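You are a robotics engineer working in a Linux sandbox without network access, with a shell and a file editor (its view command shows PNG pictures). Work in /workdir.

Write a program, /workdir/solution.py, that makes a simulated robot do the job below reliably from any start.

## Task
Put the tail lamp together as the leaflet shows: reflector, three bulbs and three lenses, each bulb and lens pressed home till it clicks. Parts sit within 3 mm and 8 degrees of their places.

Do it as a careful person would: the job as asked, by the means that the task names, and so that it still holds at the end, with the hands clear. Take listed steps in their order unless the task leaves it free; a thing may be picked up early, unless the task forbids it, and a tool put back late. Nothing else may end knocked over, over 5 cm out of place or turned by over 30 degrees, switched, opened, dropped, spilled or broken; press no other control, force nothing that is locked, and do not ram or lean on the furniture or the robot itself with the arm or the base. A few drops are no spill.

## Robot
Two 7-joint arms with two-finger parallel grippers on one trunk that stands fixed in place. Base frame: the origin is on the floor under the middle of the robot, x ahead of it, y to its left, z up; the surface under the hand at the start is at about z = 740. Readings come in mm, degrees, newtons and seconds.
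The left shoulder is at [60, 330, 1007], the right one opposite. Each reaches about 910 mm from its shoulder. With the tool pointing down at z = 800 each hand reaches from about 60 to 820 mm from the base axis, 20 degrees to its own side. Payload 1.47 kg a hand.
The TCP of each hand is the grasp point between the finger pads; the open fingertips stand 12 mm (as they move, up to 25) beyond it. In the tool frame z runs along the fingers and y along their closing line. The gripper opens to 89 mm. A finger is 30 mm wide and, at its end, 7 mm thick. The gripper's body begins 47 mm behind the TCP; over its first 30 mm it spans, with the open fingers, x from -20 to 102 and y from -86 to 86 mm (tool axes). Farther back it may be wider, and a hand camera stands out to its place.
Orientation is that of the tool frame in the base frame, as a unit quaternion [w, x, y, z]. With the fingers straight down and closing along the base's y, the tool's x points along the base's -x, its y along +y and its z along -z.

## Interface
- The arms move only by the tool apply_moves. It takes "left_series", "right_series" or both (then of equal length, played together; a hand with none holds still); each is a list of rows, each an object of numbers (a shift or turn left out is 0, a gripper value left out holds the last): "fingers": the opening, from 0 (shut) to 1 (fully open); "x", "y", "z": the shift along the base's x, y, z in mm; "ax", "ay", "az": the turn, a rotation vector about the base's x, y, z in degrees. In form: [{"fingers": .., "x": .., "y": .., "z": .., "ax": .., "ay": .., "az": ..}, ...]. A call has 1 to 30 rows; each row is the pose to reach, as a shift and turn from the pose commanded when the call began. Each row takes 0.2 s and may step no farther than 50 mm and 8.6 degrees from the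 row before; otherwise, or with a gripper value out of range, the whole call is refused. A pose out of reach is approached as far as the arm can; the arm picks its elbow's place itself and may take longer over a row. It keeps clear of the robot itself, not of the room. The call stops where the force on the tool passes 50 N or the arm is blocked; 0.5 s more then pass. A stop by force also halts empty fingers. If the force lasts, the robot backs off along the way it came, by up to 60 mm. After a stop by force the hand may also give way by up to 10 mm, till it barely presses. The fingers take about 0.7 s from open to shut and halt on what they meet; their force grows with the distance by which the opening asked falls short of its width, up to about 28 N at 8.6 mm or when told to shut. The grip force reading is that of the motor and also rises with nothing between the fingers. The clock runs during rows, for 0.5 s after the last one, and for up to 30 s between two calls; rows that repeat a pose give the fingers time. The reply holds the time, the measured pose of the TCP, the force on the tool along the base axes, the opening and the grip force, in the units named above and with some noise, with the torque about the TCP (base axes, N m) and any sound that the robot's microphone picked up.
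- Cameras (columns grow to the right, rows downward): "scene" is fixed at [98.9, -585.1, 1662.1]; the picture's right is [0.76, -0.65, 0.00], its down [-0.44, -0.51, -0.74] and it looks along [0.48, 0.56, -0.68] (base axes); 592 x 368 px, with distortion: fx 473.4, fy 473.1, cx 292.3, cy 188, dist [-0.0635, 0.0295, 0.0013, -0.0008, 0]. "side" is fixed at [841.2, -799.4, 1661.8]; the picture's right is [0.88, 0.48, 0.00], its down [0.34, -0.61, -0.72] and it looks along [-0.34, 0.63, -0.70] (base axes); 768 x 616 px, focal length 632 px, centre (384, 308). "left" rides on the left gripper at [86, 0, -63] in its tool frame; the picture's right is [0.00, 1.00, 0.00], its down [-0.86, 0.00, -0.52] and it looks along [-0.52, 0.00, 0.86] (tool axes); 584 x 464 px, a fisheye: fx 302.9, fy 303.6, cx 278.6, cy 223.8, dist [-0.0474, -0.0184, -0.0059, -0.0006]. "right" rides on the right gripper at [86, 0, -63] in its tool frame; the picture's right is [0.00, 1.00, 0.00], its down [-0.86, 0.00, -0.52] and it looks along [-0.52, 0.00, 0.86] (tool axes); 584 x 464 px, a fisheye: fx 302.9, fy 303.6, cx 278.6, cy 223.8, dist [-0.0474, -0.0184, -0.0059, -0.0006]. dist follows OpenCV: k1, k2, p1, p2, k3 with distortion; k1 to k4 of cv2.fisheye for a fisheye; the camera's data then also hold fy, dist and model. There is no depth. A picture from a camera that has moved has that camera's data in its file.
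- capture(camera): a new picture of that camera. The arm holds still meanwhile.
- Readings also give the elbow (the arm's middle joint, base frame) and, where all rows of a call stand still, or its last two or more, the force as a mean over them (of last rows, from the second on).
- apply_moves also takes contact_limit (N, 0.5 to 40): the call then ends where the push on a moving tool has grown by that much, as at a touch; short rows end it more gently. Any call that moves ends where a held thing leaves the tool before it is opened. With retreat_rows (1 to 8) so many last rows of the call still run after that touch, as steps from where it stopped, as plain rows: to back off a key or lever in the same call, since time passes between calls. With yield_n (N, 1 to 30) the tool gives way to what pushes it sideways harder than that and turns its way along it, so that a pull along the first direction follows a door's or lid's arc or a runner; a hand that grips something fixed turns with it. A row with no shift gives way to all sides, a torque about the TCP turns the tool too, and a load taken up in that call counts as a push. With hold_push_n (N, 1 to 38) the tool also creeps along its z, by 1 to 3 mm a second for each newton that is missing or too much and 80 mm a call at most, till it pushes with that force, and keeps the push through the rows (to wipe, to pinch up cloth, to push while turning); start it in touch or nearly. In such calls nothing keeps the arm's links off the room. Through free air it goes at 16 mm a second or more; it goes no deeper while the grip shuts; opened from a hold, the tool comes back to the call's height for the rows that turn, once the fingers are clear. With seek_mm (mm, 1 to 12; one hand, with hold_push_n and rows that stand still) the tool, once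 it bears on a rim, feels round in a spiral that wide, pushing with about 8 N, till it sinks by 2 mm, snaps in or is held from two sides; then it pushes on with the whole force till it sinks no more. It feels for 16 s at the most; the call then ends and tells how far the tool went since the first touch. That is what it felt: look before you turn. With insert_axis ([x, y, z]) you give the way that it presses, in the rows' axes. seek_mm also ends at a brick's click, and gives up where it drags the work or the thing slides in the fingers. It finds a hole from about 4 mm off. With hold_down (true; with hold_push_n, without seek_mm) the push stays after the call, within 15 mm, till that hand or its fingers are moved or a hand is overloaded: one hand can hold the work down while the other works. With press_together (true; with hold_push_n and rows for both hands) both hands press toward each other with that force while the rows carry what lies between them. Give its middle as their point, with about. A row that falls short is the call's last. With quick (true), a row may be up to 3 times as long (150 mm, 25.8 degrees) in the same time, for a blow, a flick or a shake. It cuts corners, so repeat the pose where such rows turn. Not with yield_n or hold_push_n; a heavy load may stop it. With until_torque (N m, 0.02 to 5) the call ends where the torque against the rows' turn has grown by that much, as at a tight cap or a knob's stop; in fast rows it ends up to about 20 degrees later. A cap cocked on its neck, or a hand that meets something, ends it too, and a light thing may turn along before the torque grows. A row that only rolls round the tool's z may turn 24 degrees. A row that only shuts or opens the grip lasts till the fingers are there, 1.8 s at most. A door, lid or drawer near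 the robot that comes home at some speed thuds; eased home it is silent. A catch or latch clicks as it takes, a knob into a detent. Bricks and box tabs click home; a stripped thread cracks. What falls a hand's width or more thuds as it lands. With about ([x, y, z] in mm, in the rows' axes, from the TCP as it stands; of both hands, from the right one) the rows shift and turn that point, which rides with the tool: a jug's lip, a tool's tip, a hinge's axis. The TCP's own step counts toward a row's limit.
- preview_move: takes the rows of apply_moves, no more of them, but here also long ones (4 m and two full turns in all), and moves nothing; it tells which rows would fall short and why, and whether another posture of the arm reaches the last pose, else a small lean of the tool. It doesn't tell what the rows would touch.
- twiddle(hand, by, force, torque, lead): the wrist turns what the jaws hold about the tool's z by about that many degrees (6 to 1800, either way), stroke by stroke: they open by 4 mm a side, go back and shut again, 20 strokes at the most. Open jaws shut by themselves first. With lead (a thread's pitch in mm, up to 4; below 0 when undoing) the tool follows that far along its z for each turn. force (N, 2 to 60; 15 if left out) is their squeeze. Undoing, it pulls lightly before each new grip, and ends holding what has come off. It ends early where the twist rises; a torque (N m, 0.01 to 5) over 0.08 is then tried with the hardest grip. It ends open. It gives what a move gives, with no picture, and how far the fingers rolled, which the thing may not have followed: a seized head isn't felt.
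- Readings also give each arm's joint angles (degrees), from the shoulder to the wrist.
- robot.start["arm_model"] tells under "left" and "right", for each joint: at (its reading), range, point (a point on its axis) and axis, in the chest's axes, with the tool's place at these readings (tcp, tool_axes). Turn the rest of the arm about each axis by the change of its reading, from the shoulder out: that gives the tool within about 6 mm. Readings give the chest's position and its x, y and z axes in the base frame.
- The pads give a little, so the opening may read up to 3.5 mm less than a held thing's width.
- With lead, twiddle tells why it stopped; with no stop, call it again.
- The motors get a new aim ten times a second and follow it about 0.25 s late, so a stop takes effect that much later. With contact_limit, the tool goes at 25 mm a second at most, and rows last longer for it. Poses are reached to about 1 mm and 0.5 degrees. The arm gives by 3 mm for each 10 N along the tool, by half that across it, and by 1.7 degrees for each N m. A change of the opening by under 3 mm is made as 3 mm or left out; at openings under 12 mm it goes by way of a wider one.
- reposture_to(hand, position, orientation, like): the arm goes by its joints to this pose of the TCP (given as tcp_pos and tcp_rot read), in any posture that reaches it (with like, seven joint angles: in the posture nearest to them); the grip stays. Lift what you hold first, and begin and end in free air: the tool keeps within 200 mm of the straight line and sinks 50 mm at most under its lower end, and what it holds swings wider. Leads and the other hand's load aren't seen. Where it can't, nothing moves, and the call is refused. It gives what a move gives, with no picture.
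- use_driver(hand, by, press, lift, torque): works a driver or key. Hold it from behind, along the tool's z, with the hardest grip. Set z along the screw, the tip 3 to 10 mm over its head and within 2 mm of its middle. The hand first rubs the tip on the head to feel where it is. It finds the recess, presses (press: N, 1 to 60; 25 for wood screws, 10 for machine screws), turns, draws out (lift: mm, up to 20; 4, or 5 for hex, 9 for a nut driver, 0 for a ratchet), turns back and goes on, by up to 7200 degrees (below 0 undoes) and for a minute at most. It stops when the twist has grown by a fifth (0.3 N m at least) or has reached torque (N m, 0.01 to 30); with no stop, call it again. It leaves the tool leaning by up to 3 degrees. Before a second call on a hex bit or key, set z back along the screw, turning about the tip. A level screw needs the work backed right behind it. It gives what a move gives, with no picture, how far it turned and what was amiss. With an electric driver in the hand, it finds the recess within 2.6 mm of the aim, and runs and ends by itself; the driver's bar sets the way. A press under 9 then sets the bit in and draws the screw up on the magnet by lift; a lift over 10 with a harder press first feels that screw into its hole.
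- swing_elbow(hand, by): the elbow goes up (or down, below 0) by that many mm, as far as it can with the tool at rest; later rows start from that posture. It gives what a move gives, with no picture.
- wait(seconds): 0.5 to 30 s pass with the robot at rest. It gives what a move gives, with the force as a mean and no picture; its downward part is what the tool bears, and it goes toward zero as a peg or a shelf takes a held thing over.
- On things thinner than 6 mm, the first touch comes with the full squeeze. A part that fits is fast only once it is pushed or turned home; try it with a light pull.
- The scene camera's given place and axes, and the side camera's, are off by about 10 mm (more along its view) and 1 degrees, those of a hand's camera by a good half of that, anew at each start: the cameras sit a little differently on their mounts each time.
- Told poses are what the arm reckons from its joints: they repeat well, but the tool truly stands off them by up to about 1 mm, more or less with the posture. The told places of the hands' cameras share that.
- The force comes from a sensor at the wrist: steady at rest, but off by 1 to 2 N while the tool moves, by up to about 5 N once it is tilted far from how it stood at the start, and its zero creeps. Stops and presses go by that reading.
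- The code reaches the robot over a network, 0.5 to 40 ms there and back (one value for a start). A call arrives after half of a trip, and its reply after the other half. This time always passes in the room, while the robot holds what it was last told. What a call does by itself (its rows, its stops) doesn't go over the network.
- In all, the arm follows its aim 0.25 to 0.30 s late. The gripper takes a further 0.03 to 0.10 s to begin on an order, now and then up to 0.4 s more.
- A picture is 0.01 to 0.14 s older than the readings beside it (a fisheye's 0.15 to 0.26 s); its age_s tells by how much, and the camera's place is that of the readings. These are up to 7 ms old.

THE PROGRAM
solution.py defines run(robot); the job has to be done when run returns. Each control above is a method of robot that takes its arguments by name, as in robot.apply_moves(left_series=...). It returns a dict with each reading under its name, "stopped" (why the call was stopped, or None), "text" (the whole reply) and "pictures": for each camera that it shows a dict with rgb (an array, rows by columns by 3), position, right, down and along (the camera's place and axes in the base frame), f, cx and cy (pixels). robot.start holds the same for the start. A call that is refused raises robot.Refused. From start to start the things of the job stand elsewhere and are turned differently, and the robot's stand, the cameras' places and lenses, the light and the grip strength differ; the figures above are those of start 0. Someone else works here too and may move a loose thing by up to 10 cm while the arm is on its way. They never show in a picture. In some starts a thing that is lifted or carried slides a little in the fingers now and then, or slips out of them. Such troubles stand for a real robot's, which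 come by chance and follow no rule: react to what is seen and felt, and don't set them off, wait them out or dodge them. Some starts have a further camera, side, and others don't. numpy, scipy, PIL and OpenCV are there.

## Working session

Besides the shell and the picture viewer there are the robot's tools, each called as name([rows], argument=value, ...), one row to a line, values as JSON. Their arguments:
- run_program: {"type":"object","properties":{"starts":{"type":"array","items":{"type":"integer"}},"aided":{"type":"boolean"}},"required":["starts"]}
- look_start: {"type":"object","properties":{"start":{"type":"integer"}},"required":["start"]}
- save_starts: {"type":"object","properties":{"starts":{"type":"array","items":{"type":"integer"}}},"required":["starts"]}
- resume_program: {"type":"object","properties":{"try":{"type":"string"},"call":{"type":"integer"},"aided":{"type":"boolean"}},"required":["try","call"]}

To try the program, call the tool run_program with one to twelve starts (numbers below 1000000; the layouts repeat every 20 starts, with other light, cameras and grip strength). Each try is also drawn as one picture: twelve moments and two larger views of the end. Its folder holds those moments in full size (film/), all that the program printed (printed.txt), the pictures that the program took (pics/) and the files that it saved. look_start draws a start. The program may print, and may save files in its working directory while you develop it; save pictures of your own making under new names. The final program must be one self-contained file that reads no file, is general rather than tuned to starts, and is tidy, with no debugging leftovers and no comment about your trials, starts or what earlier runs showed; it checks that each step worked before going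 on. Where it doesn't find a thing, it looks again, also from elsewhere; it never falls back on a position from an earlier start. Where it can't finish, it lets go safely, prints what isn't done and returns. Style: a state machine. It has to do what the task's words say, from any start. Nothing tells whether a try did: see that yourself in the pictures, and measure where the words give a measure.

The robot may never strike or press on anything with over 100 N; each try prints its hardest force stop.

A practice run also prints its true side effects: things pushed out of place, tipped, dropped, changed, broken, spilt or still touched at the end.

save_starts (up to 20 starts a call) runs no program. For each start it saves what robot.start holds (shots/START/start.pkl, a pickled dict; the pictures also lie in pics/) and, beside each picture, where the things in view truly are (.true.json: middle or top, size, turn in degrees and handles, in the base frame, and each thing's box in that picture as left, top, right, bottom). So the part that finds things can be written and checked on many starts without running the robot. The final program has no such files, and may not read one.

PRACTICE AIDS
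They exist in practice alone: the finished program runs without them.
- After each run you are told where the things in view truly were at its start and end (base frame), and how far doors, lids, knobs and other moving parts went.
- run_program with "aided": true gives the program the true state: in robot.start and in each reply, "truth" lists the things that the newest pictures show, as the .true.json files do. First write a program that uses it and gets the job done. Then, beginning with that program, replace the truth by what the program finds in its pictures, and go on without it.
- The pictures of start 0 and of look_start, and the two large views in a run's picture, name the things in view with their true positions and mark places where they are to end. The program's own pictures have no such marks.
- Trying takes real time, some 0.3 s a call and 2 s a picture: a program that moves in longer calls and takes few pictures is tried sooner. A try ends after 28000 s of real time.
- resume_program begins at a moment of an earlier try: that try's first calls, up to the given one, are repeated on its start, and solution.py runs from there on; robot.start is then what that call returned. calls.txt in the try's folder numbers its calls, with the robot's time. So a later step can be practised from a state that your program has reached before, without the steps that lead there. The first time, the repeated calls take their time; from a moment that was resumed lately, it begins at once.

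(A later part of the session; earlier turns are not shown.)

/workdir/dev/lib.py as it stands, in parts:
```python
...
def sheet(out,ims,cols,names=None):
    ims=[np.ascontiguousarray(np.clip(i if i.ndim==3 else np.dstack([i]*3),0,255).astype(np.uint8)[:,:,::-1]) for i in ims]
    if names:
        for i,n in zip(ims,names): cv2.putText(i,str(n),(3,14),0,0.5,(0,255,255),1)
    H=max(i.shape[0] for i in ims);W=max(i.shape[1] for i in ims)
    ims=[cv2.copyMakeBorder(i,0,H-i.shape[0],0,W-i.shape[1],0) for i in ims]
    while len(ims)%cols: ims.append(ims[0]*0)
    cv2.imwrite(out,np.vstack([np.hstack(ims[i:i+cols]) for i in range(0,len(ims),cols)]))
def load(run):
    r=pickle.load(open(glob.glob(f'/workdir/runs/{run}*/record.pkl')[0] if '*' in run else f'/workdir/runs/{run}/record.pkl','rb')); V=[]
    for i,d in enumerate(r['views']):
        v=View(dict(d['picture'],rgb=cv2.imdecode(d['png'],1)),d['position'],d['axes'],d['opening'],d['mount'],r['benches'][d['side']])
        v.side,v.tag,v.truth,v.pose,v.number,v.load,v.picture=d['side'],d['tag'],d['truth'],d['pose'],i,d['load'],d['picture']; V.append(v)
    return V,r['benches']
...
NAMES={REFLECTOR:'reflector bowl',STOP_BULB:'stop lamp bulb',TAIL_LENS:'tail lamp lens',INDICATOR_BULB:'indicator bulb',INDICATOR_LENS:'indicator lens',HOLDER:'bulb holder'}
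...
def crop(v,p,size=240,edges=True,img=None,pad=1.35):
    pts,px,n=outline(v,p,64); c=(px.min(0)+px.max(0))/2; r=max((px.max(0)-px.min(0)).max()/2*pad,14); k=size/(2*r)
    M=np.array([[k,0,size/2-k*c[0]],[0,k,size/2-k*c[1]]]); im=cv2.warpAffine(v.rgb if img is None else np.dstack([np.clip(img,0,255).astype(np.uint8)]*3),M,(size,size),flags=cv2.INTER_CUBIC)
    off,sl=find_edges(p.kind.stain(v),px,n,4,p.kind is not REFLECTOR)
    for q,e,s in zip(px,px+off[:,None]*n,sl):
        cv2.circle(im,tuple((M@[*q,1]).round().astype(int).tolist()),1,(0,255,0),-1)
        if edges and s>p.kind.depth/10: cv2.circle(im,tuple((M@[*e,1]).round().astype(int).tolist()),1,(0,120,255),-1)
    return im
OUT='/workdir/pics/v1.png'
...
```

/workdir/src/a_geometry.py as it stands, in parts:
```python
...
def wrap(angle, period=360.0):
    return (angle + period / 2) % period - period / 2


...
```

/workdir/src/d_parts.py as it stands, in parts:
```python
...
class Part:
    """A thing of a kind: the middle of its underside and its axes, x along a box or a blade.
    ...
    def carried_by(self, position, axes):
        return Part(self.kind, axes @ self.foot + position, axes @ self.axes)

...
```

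```bash
cd /workdir && cat > dev/t29.py <<'E'
from lib import *
# crops of the held part in the in-hand pictures, with truth
ims=[]
for spec in sys.argv[1:]:
    run,ns=spec.split(':'); V,B=load(run)
    for n in map(int,ns.split(',')):
        v=V[n]
        if v.load:
            k=next(k for k in NAMES if k.name==v.load[0]); p=Part(k,*v.load[1:]).carried_by(v.position,v.axes)
            ims.append(crop(v,p,320,False,pad=2.0))
            t=min([t for t in v.truth if t['name']==NAMES[k]],key=lambda t:np.linalg.norm(p.middle-t['centre']))
            print(spec,n,'true-belief',np.array(t['centre'])-p.middle,'yaw',wrap(t['yaw']-p.yaw,180).round(),'tilt',t['tilt'],v.pose)
        else: ims.append(cv2.resize(v.rgb,(403,320)))
sheet(OUT,ims,4)
E
grep -n -A22 "plan indicator bulb right \[ 593" runs/018_start12/log.txt | grep capture; awk '/doesn|>> recover/{f=1} f{print; if(++n>26) exit}' runs/018_start12/log.txt | cut -c1-130; python3 - <<'E'
import sys; sys.path.insert(0,'/workdir/dev')
from lib import *
V,B=load('018_start12'); print([(v.number,v.tag[:10]) for v in V if v.load])
E
```

```text
311-227 capture 46
318-232 capture 47
322-235 capture 48
>> recover 255
256 365.7 rise/recover r [689.1 -51.1 869.2] F [ 0.1 -0.6 -0.2] M [0.07 0.01 0.02] w 14.7 j [  25   49    1   62   -6   67 -114] 
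>> carry 256
257 367.6 swing_to/travel/carry r [ 594.  -247.4  860.4] F [ 0.2 -0.5  0. ] M [0.05 0.02 0.01] w 14.3 j [   7   18    3  114   -5 
258 368.9 travel/carry r [ 593.3 -246.6  799.8] F [ 0.2 -0.5 -0.2] M [0.06 0.01 0.02] w 14.3 j [   7   24    2  116   -7   36 -138
259 369.9 move/carry r [ 594.  -246.8  804.4] F [ 0.1 -0.6  0. ] M [0.07 0.02 0.02] w 14.3 j [   7   24    3  116   -7   37 -139] 
>> set_down 259
260 370.8 move/touch_down/set_down r [ 593.9 -246.9  804.3] F [ 0.2 -0.4 -0.1] M [0.04 0.01 0.01] w 14.3 j [   7   24    3  116   
261 372.6 sink/touch_down/set_down r [ 593.7 -246.9  786.7] F [ 0.  -0.5  0.1] M [0.06 0.   0.02] w 14.3 j [   7   26    2  116   
262 374.3 sink/touch_down/set_down r [ 593.5 -247.   779.5] F [ 0.4 -0.2 -0.1] M [0.   0.05 0.01] w 14.3 j [   9   27    1  116   
   # touch (0, 0) -3.1 [-0.11 -0.21 -3.1 ]
263 375.9 sink/set_down r [ 593.6 -246.8  775.8] F [ 0.3 -0.4  0.1] M [ 0.06 -0.01  0.02] w 14.3 j [   9   27    1  116   -6   33 
264 376.9 relax/set_down r [ 593.6 -246.8  775.8] F [ 0.1 -0.4  0.1] M [0.04 0.   0.01] w 14.3 j [   9   27    1  116   -6   33 -1
>> release 264
265 377.8 open_to/release r [ 593.6 -246.8  775.8] F [ 0.2 -0.2 -0.2] M [0.02 0.02 0.01] w 26.2 j [   9   27    1  116   -6   33 -
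266 379.4 rise/release r [ 593.7 -246.6  845.7] F [ 0.1 -0.5  0. ] M [0.07 0.   0.01] w 26.2 j [   8   19    2  114   -6   43 -140
>> check 266
267 380.5 open_to/check r [ 593.7 -246.6  845.6] F [-0.1 -0.5 -0.1] M [ 0.05 -0.02  0.  ] w 88.9 j [   8   19    2  114   -6   43 
268 381.5 view/check r [ 593.7 -246.6  845.6] F [ 0.1 -0.6  0. ] M [0.07 0.   0.01] w 88.9 j [   8   19    2  114   -6   43 -140] 
269 capture 50
   # check [-8.03  4.13  0.  ] 0.59
>> choose 269
>> inspect 269
270 386.9 swing_to/travel/inspect r [ 584.6 -245.   829.7] F [-0.1  0.2  0.5] M [ 0.   -0.03  0.03] w 88.9 j [ 18  38  -1  86 -20 
271 388.2 travel/inspect r [ 584.8 -245.5  770.1] F [-0.2  0.1  0.3] M [ 0.   -0.05  0.03] w 88.9 j [ 18  44  -1  88 -20  73 -33] 
272 389.2 view/sight/inspect r [ 584.9 -245.3  770.4] F [-0.2  0.1  0.5] M [ 0.01 -0.05  0.02] w 88.9 j [ 18  44  -1  88 -20  73 -
273 capture 51
[(22, 'seat/advan'), (31, 'seat/advan'), (40, 'seat/advan'), (49, 'seat/advan'), (58, 'seat/advan'), (63, 'seat/advan'), (68, 'seat/advan'), (73, 'seat/advan')]
```

```bash
cd /workdir && python3 dev/t29.py 018_start12:40,49,58,50; grep -A26 "^>> seat 23[0-9]\|^>> seat 24" runs/018_start12/log.txt | cut -c1-120 | head -30
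```

```text
018_start12:40,49,58,50 40 true-belief [-0.11 -0.4   0.35] yaw -1.0 tilt 1 [690.8  149.4  845.9  164.94   0.14]
018_start12:40,49,58,50 49 true-belief [-3.41  2.96  1.36] yaw 1.0 tilt 2 [690.   -49.6  847.   322.76   5.11]
018_start12:40,49,58,50 58 true-belief [-0.1   0.59  0.26] yaw 2.0 tilt 0 [690.   -50.6  847.1   90.23   4.78]
>> seat 240
241 348.3 view/seat r [690.  -49.6 847. ] F [ 0.4 -0.6 -0.1] M [0.08 0.04 0.02] w 14.7 j [  25   50    0   63   -5   64 
242 capture 49
   # slide [ 0.   0.  -4.7] 0.75
243 349.3 move/touch_down/seat r [690.  -49.6 847.1] F [ 0.3 -0.5  0. ] M [0.07 0.04 0.02] w 14.7 j [  25   50    0   63
244 350.5 sink/touch_down/seat r [689.8 -50.1 842.2] F [ 0.5 -0.3 -0.2] M [0.03 0.07 0.01] w 14.7 j [  25   50    0   64
245 352.8 sink/touch_down/seat r [690.1 -49.9 832.9] F [-0.1 -0.4  0.2] M [ 0.05 -0.03  0.01] w 14.7 j [  25   51    0  
   # touch (0, 0) 3.3 [0.38 0.04 3.3 ]
>> press 245
246 354.0 nudge/lean/press r [690.6 -49.6 832.9] F [-0.1 -0.4  2.5] M [0.03 0.03 0.01] w 14.7 j [  25   51    0   64   -
247 355.1 nudge/lean/press r [690.6 -49.9 832.9] F [-0.1 -0.5  5.6] M [0.05 0.02 0.02] w 14.7 j [  25   51    1   64   -
248 356.3 nudge/lean/press r [690.5 -49.9 832.9] F [ 0.2 -0.9  7.7] M [0.04 0.01 0.02] w 14.7 j [  25   51    0   65   -
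249 357.4 nudge/lean/press r [690.5 -49.9 832.9] F [-1.6 -1.8 11.7] M [0.   0.11 0.02] w 14.7 j [  25   51    1   65   -
250 358.6 nudge/lean/press r [690.4 -49.9 832.9] F [-0.5 -1.2 13.4] M [0.02 0.06 0.01] w 14.7 j [  25   50    1   65   -
251 359.8 nudge/lean/press r [690.3 -50.  832.9] F [-1.4 -0.9 16.9] M [0.02 0.11 0.01] w 14.7 j [  25   50    1   66   -
252 360.9 nudge/lean/press r [690.2 -50.  832.9] F [-1.3 -1.5 18.7] M [0.02 0.06 0.03] w 14.7 j [  25   50    1   66   -
253 362.1 nudge/lean/press r [690.1 -50.1 832.9] F [-0.3 -1.1 21. ] M [0.04 0.05 0.03] w 14.7 j [  25   50    1   67   -
254 363.2 nudge/lean/press r [690.1 -50.1 832.9] F [-1.4 -1.6 23.5] M [0.01 0.11 0.03] w 14.7 j [  25   50    1   67   -
   # pressed indicator bulb 0 [-1.7 -1.1 23.5] 3.32 [1.15 0.49 3.32]
255 364.6 relax/press r [689.5 -50.8 832.8] F [-0.2 -0.3 -0.1] M [ 0.05 -0.03  0.02] w 14.7 j [  25   51    1   65   -6 
>> recover 255
256 365.7 rise/recover r [689.1 -51.1 869.2] F [ 0.1 -0.6 -0.2] M [0.07 0.01 0.02] w 14.7 j [  25   49    1   62   -6   
>> carry 256
257 367.6 swing_to/travel/carry r [ 594.  -247.4  860.4] F [ 0.2 -0.5  0. ] M [0.05 0.02 0.01] w 14.3 j [   7   18    3 
258 368.9 travel/carry r [ 593.3 -246.6  799.8] F [ 0.2 -0.5 -0.2] M [0.06 0.01 0.02] w 14.3 j [   7   24    2  116   -7
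259 369.9 move/carry r [ 594.  -246.8  804.4] F [ 0.1 -0.6  0. ] M [0.07 0.02 0.02] w 14.3 j [   7   24    3  116   -7  
>> set_down 259
```

View /workdir/pics/v1.png

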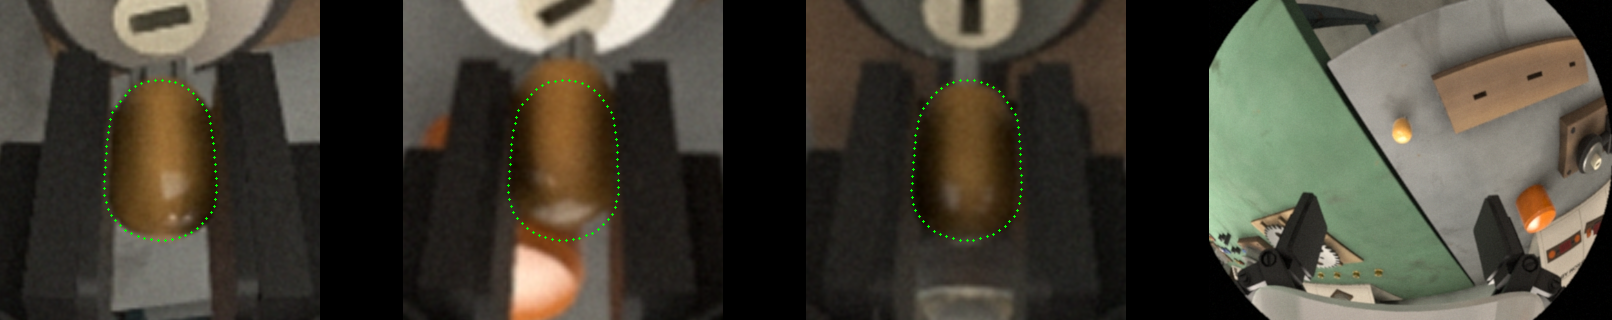

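```bash
cd /workdir && cat > dev/t30.py <<'E'
from lib import *
n=0
for path in sorted(sum([glob.glob(f'/workdir/runs/{r}*/record.pkl') for r in sys.argv[1:]],[])):
    run=path.split('/')[-2]; r=pickle.load(open(path,'rb'))
    for i,d in enumerate(r['views']):
        if not d['load'] or not d['truth'] or d['tag'].startswith('grip'): continue
        k=next(k for k in NAMES if k.name==d['load'][0]); p=Part(k,*d['load'][1:]).carried_by(d['position'],d['axes'])
        T=[t for t in d['truth'] if t['name']==NAMES[k]]
        if not T: continue
        t=min(T,key=lambda t:np.linalg.norm(p.middle-t['centre'])); e=(np.array(t['centre'])-p.middle)@d['axes']; y=wrap(t['yaw']-p.yaw,180)*k.keyed; n+=1
        if np.linalg.norm(e)>1.9 or abs(y)>7 or t['tilt']>2: print(run,i,k.name,'tool xyz',e.round(1),'yaw %.0f'%y,'tilt',t['tilt'],'pitch %.0f'%d['pose'][4])
print(n)
E
python3 dev/t30.py 012 013 018
```

```text
012_start1 31 stop bulb tool xyz [-1.4 -1.  -1.2] yaw -1 tilt 0 pitch -15
012_start1 54 tail lens tool xyz [-0.4  0.3  6.1] yaw 0 tilt 0 pitch -5
012_start2 49 indicator bulb tool xyz [ 2.4  0.5 -0.1] yaw 0 tilt 0 pitch -5
012_start2 54 tail lens tool xyz [ 0.1 -0.3  5.6] yaw -0 tilt 0 pitch -5
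013_start10 43 indicator bulb tool xyz [ 1.7  0.2 -1.2] yaw 2 tilt 0 pitch 0
013_start12 34 reflector tool xyz [ 1.4  0.5 -1.6] yaw -0 tilt 0 pitch 5
013_start12 64 indicator bulb tool xyz [-0.5  0.3  0.1] yaw 25 tilt 0 pitch 5
013_start14 59 tail lens tool xyz [ 0.2  0.3 10.6] yaw -0 tilt 1 pitch -5
013_start6 33 stop bulb tool xyz [ 1.4  0.8 -1.8] yaw 3 tilt 0 pitch -15
018_start10 31 stop bulb tool xyz [ 1.8  0.3 -1.4] yaw 1 tilt 0 pitch 10
018_start10 54 tail lens tool xyz [ 2.3  0.8 -0.4] yaw -0 tilt 0 pitch -5
018_start12 49 indicator bulb tool xyz [ 4.4  0.3 -1.8] yaw 1 tilt 2 pitch 5
018_start5 59 indicator lens tool xyz [ 2.   0.1 -0.1] yaw -0 tilt 0 pitch 0
98
```

```bash
cd /workdir && ls -la . src dev && wc -l src/*.py && cat dev/build.sh && cat dev/overlay.py
```

```text
.:
total 124
drwxr-xr-x 10 agent agent  4096 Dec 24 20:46 .
drwxr-xr-x 22 root  root   4096 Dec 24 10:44 ..
drwxr-xr-x  3 agent agent  4096 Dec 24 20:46 backup
drwxr-xr-x  2 agent agent  4096 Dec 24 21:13 dev
drwxr-xr-x  2 agent agent  4096 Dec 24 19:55 keep
drwxr-xr-x  2 agent agent  4096 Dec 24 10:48 pics
drwxr-xr-x 54 agent agent  4096 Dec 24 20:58 runs
drwxr-xr-x 22 agent agent  4096 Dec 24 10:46 shots
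-rw-r--r--  1 agent agent 84511 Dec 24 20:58 solution.py
drwxr-xr-x  2 agent agent  4096 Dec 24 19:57 src
drwxr-xr-x  3 agent agent  4096 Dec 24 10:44 start0

dev:
total 224
drwxr-xr-x  2 agent agent  4096 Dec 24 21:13 .
drwxr-xr-x 10 agent agent  4096 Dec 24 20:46 ..
-rw-r--r--  1 agent agent  6255 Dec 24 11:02 base.py
-rwxr-xr-x  1 agent agent   471 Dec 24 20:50 build.sh
-rw-r--r--  1 agent agent  2568 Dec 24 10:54 cam.py
-rw-r--r--  1 agent agent   529 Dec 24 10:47 dev_list.py
-rw-r--r--  1 agent agent   552 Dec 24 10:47 dev_mont.py
-rw-r--r--  1 agent agent  1286 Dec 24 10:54 edge.py
-rw-r--r--  1 agent agent  2787 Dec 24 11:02 ex1.py
-rw-r--r--  1 agent agent   969 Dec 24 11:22 fk.py
-rwxr-xr-x  1 agent agent    80 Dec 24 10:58 last.sh
-rw-r--r--  1 agent agent 29014 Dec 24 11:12 layouts.pkl
-rw-r--r--  1 agent agent   738 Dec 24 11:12 layouts.py
-rw-r--r--  1 agent agent  4759 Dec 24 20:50 lib.py
-rw-r--r--  1 agent agent  4379 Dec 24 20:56 overlay.py
-rw-r--r--  1 agent agent   799 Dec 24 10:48 show.py
-rw-r--r--  1 agent agent   633 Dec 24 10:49 t1.py
-rw-r--r--  1 agent agent  1309 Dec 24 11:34 t10.py
-rw-r--r--  1 agent agent   552 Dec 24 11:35 t11.py
-rw-r--r--  1 agent agent  1223 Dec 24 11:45 t12.py
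-rw-r--r--  1 agent agent   625 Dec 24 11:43 t13.py
-rw-r--r--  1 agent agent  1545 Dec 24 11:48 t14.py
-rw-r--r--  1 agent agent   926 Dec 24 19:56 t15.py
-rw-r--r--  1 agent agent   644 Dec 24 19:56 t16.py
-rw-r--r--  1 agent agent   543 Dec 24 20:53 t17.py
-rw-r--r--  1 agent agent  1869 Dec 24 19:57 t18.py
-rw-r--r--  1 agent agent   838 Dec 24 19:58 t19.py
-rw-r--r--  1 agent agent   621 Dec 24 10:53 t2.py
-rw-r--r--  1 agent agent   678 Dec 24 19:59 t20.py
-rw-r--r--  1 agent agent  1080 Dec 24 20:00 t21.py
-rw-r--r--  1 agent agent   915 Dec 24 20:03 t22.py
-rw-r--r--  1 agent agent   573 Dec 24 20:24 t23.py
-rw-r--r--  1 agent agent  1146 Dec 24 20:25 t24.py
-rw-r--r--  1 agent agent   286 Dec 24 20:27 t25.py
-rw-r--r--  1 agent agent   497 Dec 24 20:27 t26.py
-rw-r--r--  1 agent agent   835 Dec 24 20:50 t27.py
-rw-r--r--  1 agent agent  1546 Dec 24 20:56 t28.py
-rw-r--r--  1 agent agent   706 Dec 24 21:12 t29.py
-rw-r--r--  1 agent agent  1173 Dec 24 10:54 t3.py
-rw-r--r--  1 agent agent   827 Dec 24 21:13 t30.py
-rw-r--r--  1 agent agent   965 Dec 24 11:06 t4.py
-rw-r--r--  1 agent agent  3407 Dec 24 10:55 t5.py
-rw-r--r--  1 agent agent   899 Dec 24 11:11 t6.py
-rw-r--r--  1 agent agent   644 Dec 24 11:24 t7.py
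-rw-r--r--  1 agent agent   460 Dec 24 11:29 t8.py
-rw-r--r--  1 agent agent   885 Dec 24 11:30 t9.py

src:
total 96
drwxr-xr-x  2 agent agent  4096 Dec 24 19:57 .
drwxr-xr-x 10 agent agent  4096 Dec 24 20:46 ..
-rw-r--r--  1 agent agent  6544 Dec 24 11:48 a_geometry.py
-rw-r--r--  1 agent agent  5892 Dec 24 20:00 b_view.py
-rw-r--r--  1 agent agent  7537 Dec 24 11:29 c_lamp.py
-rw-r--r--  1 agent agent 14342 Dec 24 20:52 d_parts.py
-rw-r--r--  1 agent agent  4053 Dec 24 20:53 e_blade.py
-rw-r--r--  1 agent agent 11737 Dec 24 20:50 f_hand.py
-rw-r--r--  1 agent agent  6189 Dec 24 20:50 g_plan.py
-rw-r--r--  1 agent agent 23828 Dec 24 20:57 h_job.py
  180 src/a_geometry.py
  131 src/b_view.py
  134 src/c_lamp.py
  284 src/d_parts.py
   73 src/e_blade.py
  223 src/f_hand.py
  131 src/g_plan.py
  479 src/h_job.py
 1635 total
#!/bin/bash
# build.sh [overlay files...]   (with none: the clean final file)
cd /workdir
python3 - "$@" <<'P'
import glob,sys
parts=[open(f).read().strip('\n') for f in sorted(glob.glob('src/*.py'))]
s='\n\n\n'.join(parts)+'\n'
if not sys.argv[1:]: s=''.join(l for l in s.splitlines(True) if not l.lstrip().startswith('NOTE'))
for f in sys.argv[1:]: s+=open(f).read()
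compile(s,'solution.py','exec')
open('solution.py','w').write(s); print(len(s.split('\n')),'lines')
P


# ======== development overlay ========
import pickle, sys, time
np.set_printoptions(suppress=True, linewidth=200, precision=2)
RECORD = []
_view = Hand.view
def _rec_view(self):
    v = _view(self)
    f = sys._getframe(1); names = []
    while f and len(names) < 4: names.append(f.f_code.co_name); f = f.f_back
    RECORD.append(dict(side=self.side, picture={k: x for k, x in self.picture.items() if k != 'rgb'}, png=cv2.imencode('.png', v.rgb)[1],
                       position=v.position, axes=v.axes, opening=v.opening, mount=self.mount, tag='/'.join(names), pose=self.pose.copy(),
                       truth=self.robot.truth, load=None if self.load is None else (self.load.kind.name, self.load.foot.copy(), self.load.axes.copy())))
    v.number = len(RECORD) - 1
    return v
Hand.view = _rec_view
class Proxy:
    def __init__(s, r): s.r = r; s.start = r.start; s.Refused = r.Refused; s.truth = r.start.get('truth'); s.n = s.n0 = 0; s.t0 = time.time(); s.log = open('log.txt', 'w')
    def __getattr__(s, name):
        def call(**kw):
            if s.n - s.n0 > 1000 or time.time() - s.t0 > 2000: raise SystemError('development cap')
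            rep = getattr(s.r, name)(**kw); s.n += 1
            if name == 'capture':
                s.truth = rep.get('truth'); print(s.n, 'capture', len(RECORD), file=s.log); return rep
            side = s.side = kw.get('hand') or ('left' if 'left_series' in kw else 'right' if 'right_series' in kw else getattr(s, '__dict__').get('side', 'left'))
            f = sys._getframe(1); names = []
            while f and len(names) < 5: names.append(f.f_code.co_name); f = f.f_back
            extra = [l for l in rep['text'].split('\n') if not l.startswith(('left', 'right', 'chest', 'clock')) and 'changed by as much' not in l]
            g = lambda k: np.array(rep[side + '_' + k])
            print(s.n, rep['clock'], '/'.join(n for n in names if n not in ('send', 'run', 'follow', '_rec_view', '<module>', 'advance', '_adv')), side[0], g('tcp_pos'), 'F', g('force'), 'M', g('moment'), 'w', g('width'), 'j', g('joint angles').round().astype(int), extra or '', file=s.log, flush=True)
            return rep
        return call
def NOTE(*a):
    print('   #', *[np.round(x, 2) if isinstance(x, (float, np.ndarray)) else x for x in a], file=PROXY.log, flush=True)
def TRUE_YAW(part):
    T = [t for v in RECORD for t in v['truth'] or [] if 'bulb' in t['name'] and np.linalg.norm(part.foot[:2] - t['centre'][:2]) < 6]
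    return wrap(part.yaw - T[-1]['yaw'], 180) if T else None
def NOTE_FOUND(found): pass
import io, os
G = globals()
class P(pickle.Pickler):
    def persistent_id(s, o):
        if isinstance(o, Proxy): return 'PROXY'
        if isinstance(o, np.ndarray) and o.ndim == 3 and o.dtype == np.uint8: return 'BLANK'
        if isinstance(o, (type, Kind)):
            for k, v in G.items():
                if v is o: return k
class U(pickle.Unpickler):
    def persistent_load(s, k): return G[k]
BLANK = np.zeros((464, 584, 3), np.uint8)
STATES = {}
_advance = Assembly.advance
def _adv(self, state):
    if self.fixtures is not None:
        b = io.BytesIO(); P(b).dump(self); STATES.setdefault(PROXY.n, (state.__name__, b.getvalue()))
    print('>>', state.__name__, PROXY.n, file=PROXY.log)
    setbacks = self.setbacks
    return _advance(self, state)
Assembly.advance = _adv
def run(robot):
    global PROXY
    PROXY = p = Proxy(robot); t = time.time(); job = None
    try:
        if robot.start['clock'] > 0:
            name, call = open('/workdir/dev/resume.txt').read().split()[:2]
            old = pickle.load(open(f'/workdir/runs/{name}/record.pkl', 'rb')); state, data = old['states'][int(call)]
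            p.start = {**old['start'], **robot.start, 'arm_model': old['start']['arm_model']}; p.n = int(call); p.n0 = p.n
            job = U(io.BytesIO(data)).load(); state = getattr(job, state)
            state = G.get('ON_RESUME', lambda job, state: state)(job, state)
            while state is not None: state = job.advance(state)
        else:
            job = Assembly(p); job.run()
    finally:
        pickle.dump(dict(views=RECORD, benches={h.side: h.bench for h in job.hands}, states=STATES,
                         start={k: v for k, v in p.start.items() if k != 'pictures'}), open('record.pkl', 'wb'))
        print('calls', p.n, 'views', len(RECORD), 'real', round(time.time() - t))
```

```bash
cd /workdir && cat src/h_job.py
```

```text
# ---------------------------------------------------------------- the job

STEPS = ((REFLECTOR, 0), (STOP_BULB, 0), (INDICATOR_BULB, 100), (INDICATOR_BULB, -100),
         (TAIL_LENS, 0), (INDICATOR_LENS, 100), (INDICATOR_LENS, -100))
OFFSETS = ((0, 0), (1.5, 0), (-1.5, 0), (0, 1.5), (0, -1.5), (3, 0), (-3, 0))
SURVEY_SHIFTS = ((0, 0, 0), (0, 0, 0), (70, -90, 50), (-80, 90, -50), (80, 70, -25), (-70, -70, 25))
MOST_SETBACKS = 14


class Assembly:
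    """The state machine: each state is a method that returns the next state.

    find_lamp, calibrate_hands and survey learn where things are. Each part then goes through choose,
    inspect (bulbs only), decide, approach, reach, grip, carry, seat, press, release and check. A part that
    can't go straight to the lamp, a fallen bulb or a thing in the way is taken to a free spot first, with
    set_down instead of seat and press. Any trouble leads to recover.
    """

    def __init__(self, robot):
        self.robot = robot
        self.hands = [Hand(robot, side) for side in ("left", "right")]
        self.workers = []
        self.hand = self.bench = self.fixtures = None
        self.steps = list(STEPS)
        self.parts, self.fitted, self.views = [], [], []
        self.step = self.part = self.transfer = None
        self.zero = np.zeros(3)
        self.setbacks = 0

    def run(self):
        state = self.find_lamp
        while state is not None:
            state = self.advance(state)
        for kind, _ in self.steps:
            print(f"Not done: the {kind.name} isn't fitted.")

    def advance(self, state):
        try:
            return state()
        except (Trouble, self.robot.Refused) as trouble:
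            print(f"{state.__name__}: {trouble}")
            self.setbacks += 1
            if self.setbacks <= MOST_SETBACKS + 2:
                return self.recover
            return None if state == self.let_go else self.let_go

    # ---- what is known

    def lamp(self):
        return lamp_blocks(self.bench) + [part.block() for part in self.fitted]

    def surroundings(self, *without):
        """The leaflet and the loose things; till they are known, all the room that they may take."""
        if self.fixtures is None:
            sheet = Slope(from_bench(self.bench, np.array([[120, 0, 0]]))[0], self.bench[3], 600)
            return [sheet, Block(self.bench[:3], self.bench[2] + SOCKET_TOP - 1, (600, 600))]
        return self.fixtures + [part.block() for part in self.parts if part not in without]

    def obstacles(self, *without):
        return self.lamp() + self.surroundings(*without)

    def gap(self):
        """How far the held part still is above its goal."""
        return self.hand.held().foot[2] - self.transfer.goal.foot[2]

    # ---- plans

    def way_to(self, part, goals, *without):
        """The best transfer of a part to one of these goals, given in the bench's frame, or None."""
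        grips = upright_grips if not part.lying else lifting_grips if goals[0].lying else righting_grips
        ways = [best_transfer(hand, part, grips(part), [goal.on(hand.bench) for goal in goals],
                              self.lamp(), self.surroundings(part, *without)) for hand in self.workers]
        return max(ways, key=merit_of)

    def way_home(self, part, step, keyed, *without):
        kind, y = step
        home = Part(kind, np.array([0, y, kind.home]), frame(90))
        way = None if part.lying else self.way_to(part, home.all_round(180 if keyed else 15), *without)
        return way and replace(way, step=step)

    def way_by_table(self, part, lying, step, *without):
        """A transfer to a free spot, standing or lying, from which the part can go on toward a step's place."""
        kind, best = part.kind, None
        for spot in free_spots(self.bench, kind, self.obstacles(part), 6):
            standing = Part(kind, spot, frame(0)).all_round(30)
            goals = lying_bulb(kind, spot, 0).all_round(30) if lying else standing
            if merit_of(best) > 12 or not self.way_to(part, goals, *without):
                continue
            if lying:
                onward = [merit_of(self.way_to(goal.on(self.bench), standing, part)) - 5 for goal in goals]
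            elif kind.keyed and not part.lying:
                onward = 2 * [merit_of(self.way_home(goal.on(self.bench), step, True, part)) for goal in goals[:6]]
            else:
                onward = 12 * [merit_of(self.way_home(goals[0].on(self.bench), step, False, part))]
            way = self.way_to(part, [goal for goal, merit in zip(goals, onward) if merit > max(onward) - 3], *without)
            best = max(best, way and replace(way, merit=min(way.merit, max(*onward, -50))), key=merit_of)
        return best

    def way_on(self, part, *without):
        """The next transfer of the chosen part: home if that can be done, or else by way of the table."""
        way = self.way_home(part, self.step, part.kind.keyed, *without) or self.way_by_table(part, False, self.step, *without)
        if part.lying and merit_of(way) < 12:
            way = max(way, self.way_by_table(part, True, self.step, *without), key=merit_of)
        return way

    def way_to_make_room(self):
        """A transfer of the nearest loose thing without which the chosen part can be taken."""
        loose = [part for part in self.parts if part is not self.part and part.kind is not HOLDER]
        for other in sorted(loose, key=lambda part: part.block().distance(self.part.middle)):
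            step = next(step for step in self.steps if step[0] is other.kind)
            way = self.way_on(self.part, other) and self.way_by_table(other, other.lying, step)
            if way:
                return way
        return None

    # ---- moves that several states share

    def park(self, hand):
        if not hand.parked:
            hand.travel(hand.resting_place(self.bench), self.obstacles())
            hand.parked = True

    def use(self, hand):
        for other in self.hands:
            if other is not hand:
                self.hand = other
                self.park(other)
        self.hand = hand

    def nearest_hand(self, point):
        return min(self.workers, key=lambda hand: np.linalg.norm(point - hand.shoulder))

    def look_round(self, target, spots, wishes):
        """Pictures of some spots, each from as near as may be to a wished bearing, elevation, distance, yaw and pitch."""
        hand, obstacles, views = self.hand, self.obstacles(), []
        for wish in wishes[::1 if hand.posture(hand.pose)[2] < 180 else -1]:
            poses, sights = hand.viewpoints(target, spots, obstacles, (45, 55, 65, 75, 85), (wish[2], wish[2] + 40), 30)
            off = np.c_[sights, poses[:, 4]] - wish
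            off[:, 0] = wrap(off[:, 0] - bearing(target - hand.shoulder))
            if len(poses):
                hand.travel(poses[np.argmin(off ** 2 @ [0.3, 1, 0.2, 0.3, 1] + 100 * hand.dislike(poses))], obstacles)
                views.append(hand.view())
        return views

    def sight(self, part):
        """A new picture and a part fitted to it; neither that part nor a lens near it may have been moved."""
        view = self.hand.view()
        for lens in self.parts:
            if lens.kind in (TAIL_LENS, INDICATOR_LENS) and is_missing(view, lens, self.obstacles(lens)):
                raise Trouble(f"the {lens.kind.name} is no longer where it was")
        guess = part.resting_at(self.hand.bench[2])
        seen, share = fit_outline([view], guess, self.obstacles(part), guess.table_motions() / 10, shaded=True)
        NOTE('sight', part.kind.name, seen.foot - part.foot, wrap(seen.yaw - part.yaw), share)
        if share < 0.3:
            raise Trouble(f"the {part.kind.name} is no longer where it was")
        return view, seen

    def aim_grasp(self):
        """Let the grasp follow what a new picture shows."""
        transfer, part = self.transfer, self.transfer.part
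        _, seen = self.sight(part)
        transfer.pick = regrasp(transfer.pick, part, seen)
        part.foot, part.axes = seen.foot, seen.axes

    def touch_down(self, offset, rim):
        """Lower the held part, beside its goal by an offset, onto a rim so high above it; returns whether it touched."""
        hand = self.hand
        place = hand.pose_for(self.transfer.goal.shifted(np.r_[frame(self.bench[3]) @ [*offset, 0], 0, 0, 0]))
        hand.move(place + [0, 0, max(self.gap(), rim + 2.5), 0, 0])
        self.zero = hand.force
        touched = self.gap() > rim + 8 and hand.sink(self.gap() - rim - 4, 3, 4) or hand.sink(self.gap() + 3, 2.5, 1.5)
        NOTE('touch', offset, self.gap(), hand.held().foot - self.transfer.goal.foot)
        return touched

    def lean(self, force):
        """Push down step by step, giving way sideways, up to a force or a click."""
        hand = self.hand
        inward = -level(bearing(hand.position - hand.shoulder))
        for _ in range(20):
            felt = hand.force - self.zero
            if hand.clicks or felt[2] > force - 1:
                break
            depth = np.clip(0.7 * (force - felt[2]), 1, 2.5)
            hand.nudge(0.25 * felt * [1, 1, 0] + depth * (0.2 * inward * (felt[2] > 1) - UP))

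    # ---- the states: learning where things are

    def find_lamp(self):
        """Tilt the hand cameras toward the table till one of them shows the lamp's base."""
        wrists = [np.r_[hand.position[:2], min(hand.position[2], TABLE_Z + 240), hand.pose[3]] for hand in self.hands]
        for turn, pitch in ((0, 15), (50, 15), (-50, 15), (0, 30), (180, -10)):
            for hand, (*place, yaw) in zip(self.hands, wrists):
                place = place + 247 * np.sin(np.radians(pitch)) * level(yaw + turn)
                goals = hand.unwound(np.array([[*place, yaw + turn + more, pitch] for more in (0, 15, -15, 30, -30)]))
                try:
                    hand.swing_to(goals[np.argmax(hand.ease(goals) > 0)])
                except self.robot.Refused:
                    continue
                bench, likeness = spot_lamp(hand.view())
                if likeness > 0.7:
                    self.bench = bench
                    return self.calibrate_hands
        print("The lamp's base isn't found.")
        return None

    def calibrate_hands(self):
        """Each hand within reach looks at the base from all round, to learn where it is and how the camera sits."""
        wishes = [(24, 55, 250, 0, 20), (60, 55, 220, 24, 0), (130, 75, 220, -24, -10), (180, 85, 220, 0, -30),
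                  (230, 75, 220, 24, -10), (300, 55, 220, -24, 0)]
        for hand, other in zip(self.hands, self.hands[::-1]):
            hand.bounds = work_bounds(self.bench) + [Block(other.resting_place(self.bench), 2000, radius=60)]
        distance = lambda hand: np.linalg.norm(self.bench[:2] - hand.shoulder[:2])
        workers = sorted((hand for hand in self.hands if distance(hand) < 860), key=distance)[::-1]
        for hand in workers:
            if hand.bench is not None:
                continue
            self.use(hand)
            sockets = from_bench(self.bench, grid([0], SOCKET_Y, [SOCKET_TOP]))
            views = self.look_round(sockets[1], sockets, wishes)
            bench, share = calibrate(views, self.bench, hand.mount)
            NOTE('calibrated', bench, hand.mount, share)
            if share < 0.5:
                hand.mount[:] = 0
                raise Trouble(f"the {hand.side} camera's pictures don't fit the lamp's base")
            self.bench = hand.bench = bench
            for view in views:
                view.bench = bench
            self.views += views
        self.workers = workers
        return self.survey if workers else None

    def survey(self):
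        """Look over the table round the lamp, each time from other places, and find what is there."""
        *shift, turn = SURVEY_SHIFTS[self.setbacks % len(SURVEY_SHIFTS)]
        wishes = [(280 + turn, 65, 260, 0, 0), (180 + turn, 85, 280, 0, -20), (40 + turn, 65, 260, 0, 10)]
        views, self.views = self.views, []
        for y in (250, -250) if views else (250, 0, -250):
            target = from_bench(self.bench, np.array([[shift[0] - 10, shift[1] + y, 0]]))[0]
            self.use(self.nearest_hand(target))
            views += self.look_round(target, target + grid([-70, 70], [-70, 70], [SOCKET_TOP + 40 * (y == 0)]), wishes)
        self.fixtures, self.parts = self.fixtures or find_leaflet(views, self.bench), []
        for kind in (TAIL_LENS, INDICATOR_LENS, HOLDER, REFLECTOR, STOP_BULB, INDICATOR_BULB):
            count = sum(step[0] is kind for step in self.steps) + (kind is HOLDER)
            if count:
                self.parts += find_parts(views, self.bench, kind, count, self.obstacles())
        NOTE('survey', *[(p.kind.name, p.middle.round(), round(p.yaw), p.lying) for p in self.parts])
        return self.choose

    # ---- the states: one part after another

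    def choose(self):
        """Pick the next part, and for one of a pair the place that leaves the other within reach too."""
        if not self.steps or self.setbacks > MOST_SETBACKS:
            return self.finish
        kind = self.steps[0][0]
        parts = [part for part in self.parts if part.kind is kind]
        steps = [step for step in self.steps if step[0] is kind]
        if not parts:
            raise Trouble(f"the {kind.name} isn't found")
        pairings = [[(merit_of(self.way_home(part, step, kind.boxy)), part, step) for part, step in zip(parts, order)]
                    for order in itertools.permutations(steps)]
        pairing = max(pairings, key=lambda pairs: sum(pair[0] for pair in pairs))
        _, self.part, self.step = max(pairing, key=lambda pair: pair[0])
        return self.inspect if kind.blade else self.decide

    def inspect(self):
        """Look at a bulb from low down on several sides, to see how its blade is turned or how it lies."""
        bulb = self.part
        hand, others = self.nearest_hand(bulb.foot), self.obstacles(bulb)
        self.use(hand)
        if bulb.lying:
            target, elevations = bulb.middle, (27, 34, 44, 54, 64)
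            spots = bulb.place(grid([bulb.kind.radius / 2], [0], [0, 0.5 * bulb.kind.height, bulb.kind.height]))
        else:
            target, elevations = bulb.foot + 4 * UP, (14, 20, 27, 34)
            spots = ring(bulb.foot + 1.5 * UP, bulb.kind.blade / 2 + 2, 4)[0]
        poses, sights = hand.viewpoints(target, spots, others, elevations, (110, 140, 175, 220), 10)
        costs = np.abs(np.c_[sights[:, 1:], poses[:, 4]]) @ [0.1, 0.02, 0.01, 0.01] + hand.dislike(poses)
        costs[bulb.block().distance(from_tool(poses, hand_shape(FULL_OPENING))).min(1) < 15] = np.inf
        chosen = []
        while len(chosen) < 4 and np.isfinite(costs).any():
            chosen.append(costs.argmin())
            apart = sights[:, 0] - sights[chosen[-1], 0]
            costs += 3 * np.exp(-(wrap(apart, 180) / 30) ** 2)
            costs[np.abs(wrap(apart)) < 20] = np.inf
        views = []
        for pose in sorted(poses[chosen], key=lambda pose: abs(pose[3] - hand.pose[3])):
            hand.travel(pose, self.obstacles())
            views.append(self.sight(bulb)[0])
        if not views:
            raise Trouble(f"there is no place from which to look at the {bulb.kind.name}")
        seen = (fit_fallen if bulb.lying else fit_standing)(views, bulb.resting_at(hand.bench[2]), others)
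        NOTE('inspected', seen.middle, seen.yaw, TRUE_YAW(seen))
        bulb.foot, bulb.axes = seen.foot, seen.axes
        return self.decide

    def decide(self):
        """Settle what is moved next, by which hand and where to."""
        self.transfer = self.way_on(self.part) or self.way_to_make_room()
        if not self.transfer:
            raise Trouble(f"no hand can bring the {self.part.kind.name} to its place")
        NOTE('plan', self.transfer.part.kind.name, self.transfer.hand.side, self.transfer.pick, self.transfer.place, self.transfer.opening, self.transfer.merit, self.transfer.step is not None)
        self.setbacks += self.transfer.step is None
        return self.approach

    def approach(self):
        """Come above the part and see that it is still there."""
        hand = self.transfer.hand
        self.use(hand)
        hand.travel(hand.raised(self.transfer.pick, 80)[-1], self.obstacles())
        self.aim_grasp()
        return self.reach

    def reach(self):
        """Lower the open fingers round the part and centre them on it."""
        hand, transfer = self.hand, self.transfer
        hand.open_to(transfer.opening)
        above = transfer.part.block().top + 8 - from_tool(transfer.pick, hand_shape(hand.opening))[:, 2].min()
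        hand.follow(hand.raised(transfer.pick, 80)[-2:1:-1])
        hand.move(transfer.pick + [0, 0, above, 0, 0])
        self.aim_grasp()
        hand.follow(line(hand.aim, transfer.pick, 4), contact_limit=3)
        if hand.stopped:
            if hand.position[2] > transfer.pick[2] + 3:
                raise Trouble(f"the fingers met something at the {transfer.part.kind.name}")
            hand.nudge(UP)
        self.aim_grasp()
        miss = (transfer.pick[:3] - hand.position) * [1, 1, 0]
        if abs(miss @ hand.axes[:, 1]) > 0.7:
            hand.nudge(0.7 * miss)
        return self.grip

    def grip(self):
        """Shut the fingers and check by their opening that they hold the part."""
        hand, transfer, part = self.hand, self.transfer, self.transfer.part
        hand.open_to(0)
        if not part.kind.width - 3 < hand.opening < transfer.width + 3:
            hand.open_to(transfer.opening)
            raise Trouble(f"the fingers didn't close on the {part.kind.name}")
        hand.load = part.turned(wrap(hand.pose[3] - part.yaw, 180) * part.kind.boxy).seen_from(hand.position, hand.axes)
        hand.load.foot[1] -= hand.load.middle[1]
        hand.clicks = 0
        self.parts.remove(part)
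        return self.carry

    def carry(self):
        """Bring the part above its goal, clear of what it has to pass over."""
        hand, goal = self.hand, self.transfer.goal
        top = max(block.top for block in self.lamp() if block.distance(goal.foot - 40 * UP) < 0)
        lift = max(top + 14 - goal.foot[2], 22)
        hand.travel(hand.raised(self.transfer.place, lift)[-1], self.obstacles())
        hand.move(hand.raised(hand.pose_for(goal), lift)[-1])
        return self.seat if self.transfer.step else self.set_down

    def set_down(self):
        """Lower the part till the table bears it."""
        if not self.touch_down((0, 0), 0) and not self.hand.sink(4, 2.5, 1.5):
            raise Trouble(f"the {self.transfer.part.kind.name} doesn't come to rest on the table")
        self.hand.relax()
        return self.release

    def seat(self):
        """See whether the part has slid, and lower it into its guide; where it catches, feel round for the way in."""
        hand, kind = self.hand, self.transfer.part.kind
        seen, share = fit_slide(hand.view(), hand.held())
        NOTE('slide', seen.foot - hand.held().foot, share)
        if share > 0.35 and seen.foot[2] < hand.held().foot[2] - 2:
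            hand.load = seen.seen_from(hand.position, hand.axes)
        depth = rim = kind.entry - kind.home
        inside = lambda: hand.clicks or self.gap() < rim - 0.5 * depth
        for offset in OFFSETS:
            self.touch_down(offset, rim)
            if not inside():
                self.lean(5)
                NOTE('leaned', self.gap())
            rim = max(rim, self.gap())
            for twist in [2] * 4 + [-2] * 8 if kind.blade and (offset == (0, 0) or self.gap() < rim - 0.6) else []:
                if not inside():
                    hand.nudge(np.zeros(3), twist)
                    NOTE('twist', twist, self.gap())
            if inside():
                return self.press
            hand.relax()
            hand.rise(rim + 2.5 - self.gap())
        raise Trouble(f"the {kind.name} doesn't go in")

    def press(self):
        """Push the part home till it clicks; the reflector only has to lie on its seat."""
        hand, kind = self.hand, self.transfer.part.kind
        self.lean(kind.push or 4)
        NOTE('pressed', kind.name, hand.clicks, hand.force - self.zero, self.gap(), hand.held().foot - self.transfer.goal.foot)
        hand.relax()
        if not hand.clicks and self.gap() > 2.5:
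            raise Trouble(f"the {kind.name} doesn't go home")
        return self.release

    def release(self):
        """Let go and draw the fingers up and away."""
        hand, transfer = self.hand, self.transfer
        hand.load = None
        hand.open_to(transfer.opening)
        hand.rise(70)
        return self.tamp if transfer.step and transfer.part.kind.push and not hand.clicks else self.check

    def tamp(self):
        """Press a part that hasn't clicked on its top, with the shut fingers."""
        hand, goal = self.hand, self.transfer.goal
        yaw, pitch = hand.aim[3:4], hand.aim[4:5]
        top = pad_poses(goal.foot + goal.kind.height * UP, yaw, pitch, np.clip(pitch, -12, 12), 0)[0]
        hand.open_to(0)
        hand.move(top + [0, 0, 12, 0, 0])
        self.zero = hand.force
        hand.sink(16, 2.5, 1.5)
        self.lean(goal.kind.push + 4)
        gap = hand.position[2] - top[2]
        NOTE('tamped', hand.clicks, gap, hand.force - self.zero)
        hand.relax()
        hand.rise(50)
        if not hand.clicks and gap > 0.6:
            print(f"Not done: the {goal.kind.name} is in its place but doesn't click.")
            return self.finish
        return self.check

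    def check(self):
        """See that the part has stayed where it was put, if need be from a second place."""
        hand, goal, step = self.hand, self.transfer.goal, self.transfer.step
        hand.open_to(FULL_OPENING)
        ground = lamp_blocks(self.bench)[:2]
        seen, mark = confirm([hand.view()], goal, ground)
        if mark < 0.4:
            seen, mark = confirm(self.look_round(goal.middle, goal.surface()[::16], [(40, 65, 220, 0, 10)]), goal, ground)
        NOTE('check', seen.foot - goal.foot, mark)
        if mark < 0.4 and not hand.clicks:
            raise Trouble(f"the {goal.kind.name} hasn't stayed where it was put")
        if step:
            self.fitted.append(goal)
            self.steps.remove(step)
            self.setbacks = 0
        else:
            self.parts.append(seen)
        return self.choose

    # ---- the states: troubles and the end

    def recover(self):
        """Get the hand clear; then put back what it holds, or else look at the table anew."""
        hand = self.hand
        if hand is None:
            return self.find_lamp
        hand.mishaps.append(hand.wish)
        hand.rise(max(self.bench[2] + 130 - hand.position[2], 10))
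        if hand.load is not None:
            transfer = self.transfer
            self.transfer = replace(transfer, goal=transfer.part, place=transfer.pick, step=None)
            return self.carry
        hand.open_to(FULL_OPENING)
        if not self.steps or self.setbacks > MOST_SETBACKS:
            return self.finish
        return self.survey if self.workers else self.calibrate_hands

    def let_go(self):
        """The last resort: lower what is held onto whatever is under it, and leave it there."""
        hand = self.hand
        if hand is not None and hand.load is not None:
            hand.sink(hand.held().foot[2] - self.bench[2] + 5, 2.5, 4)
            hand.load = None
            hand.open_to(self.transfer.opening)
            hand.rise(70)
        return None

    def finish(self):
        """Draw the hands back from the work."""
        for self.hand in self.workers:
            self.park(self.hand)
        return None


def run(robot):
    Assembly(robot).run()
```

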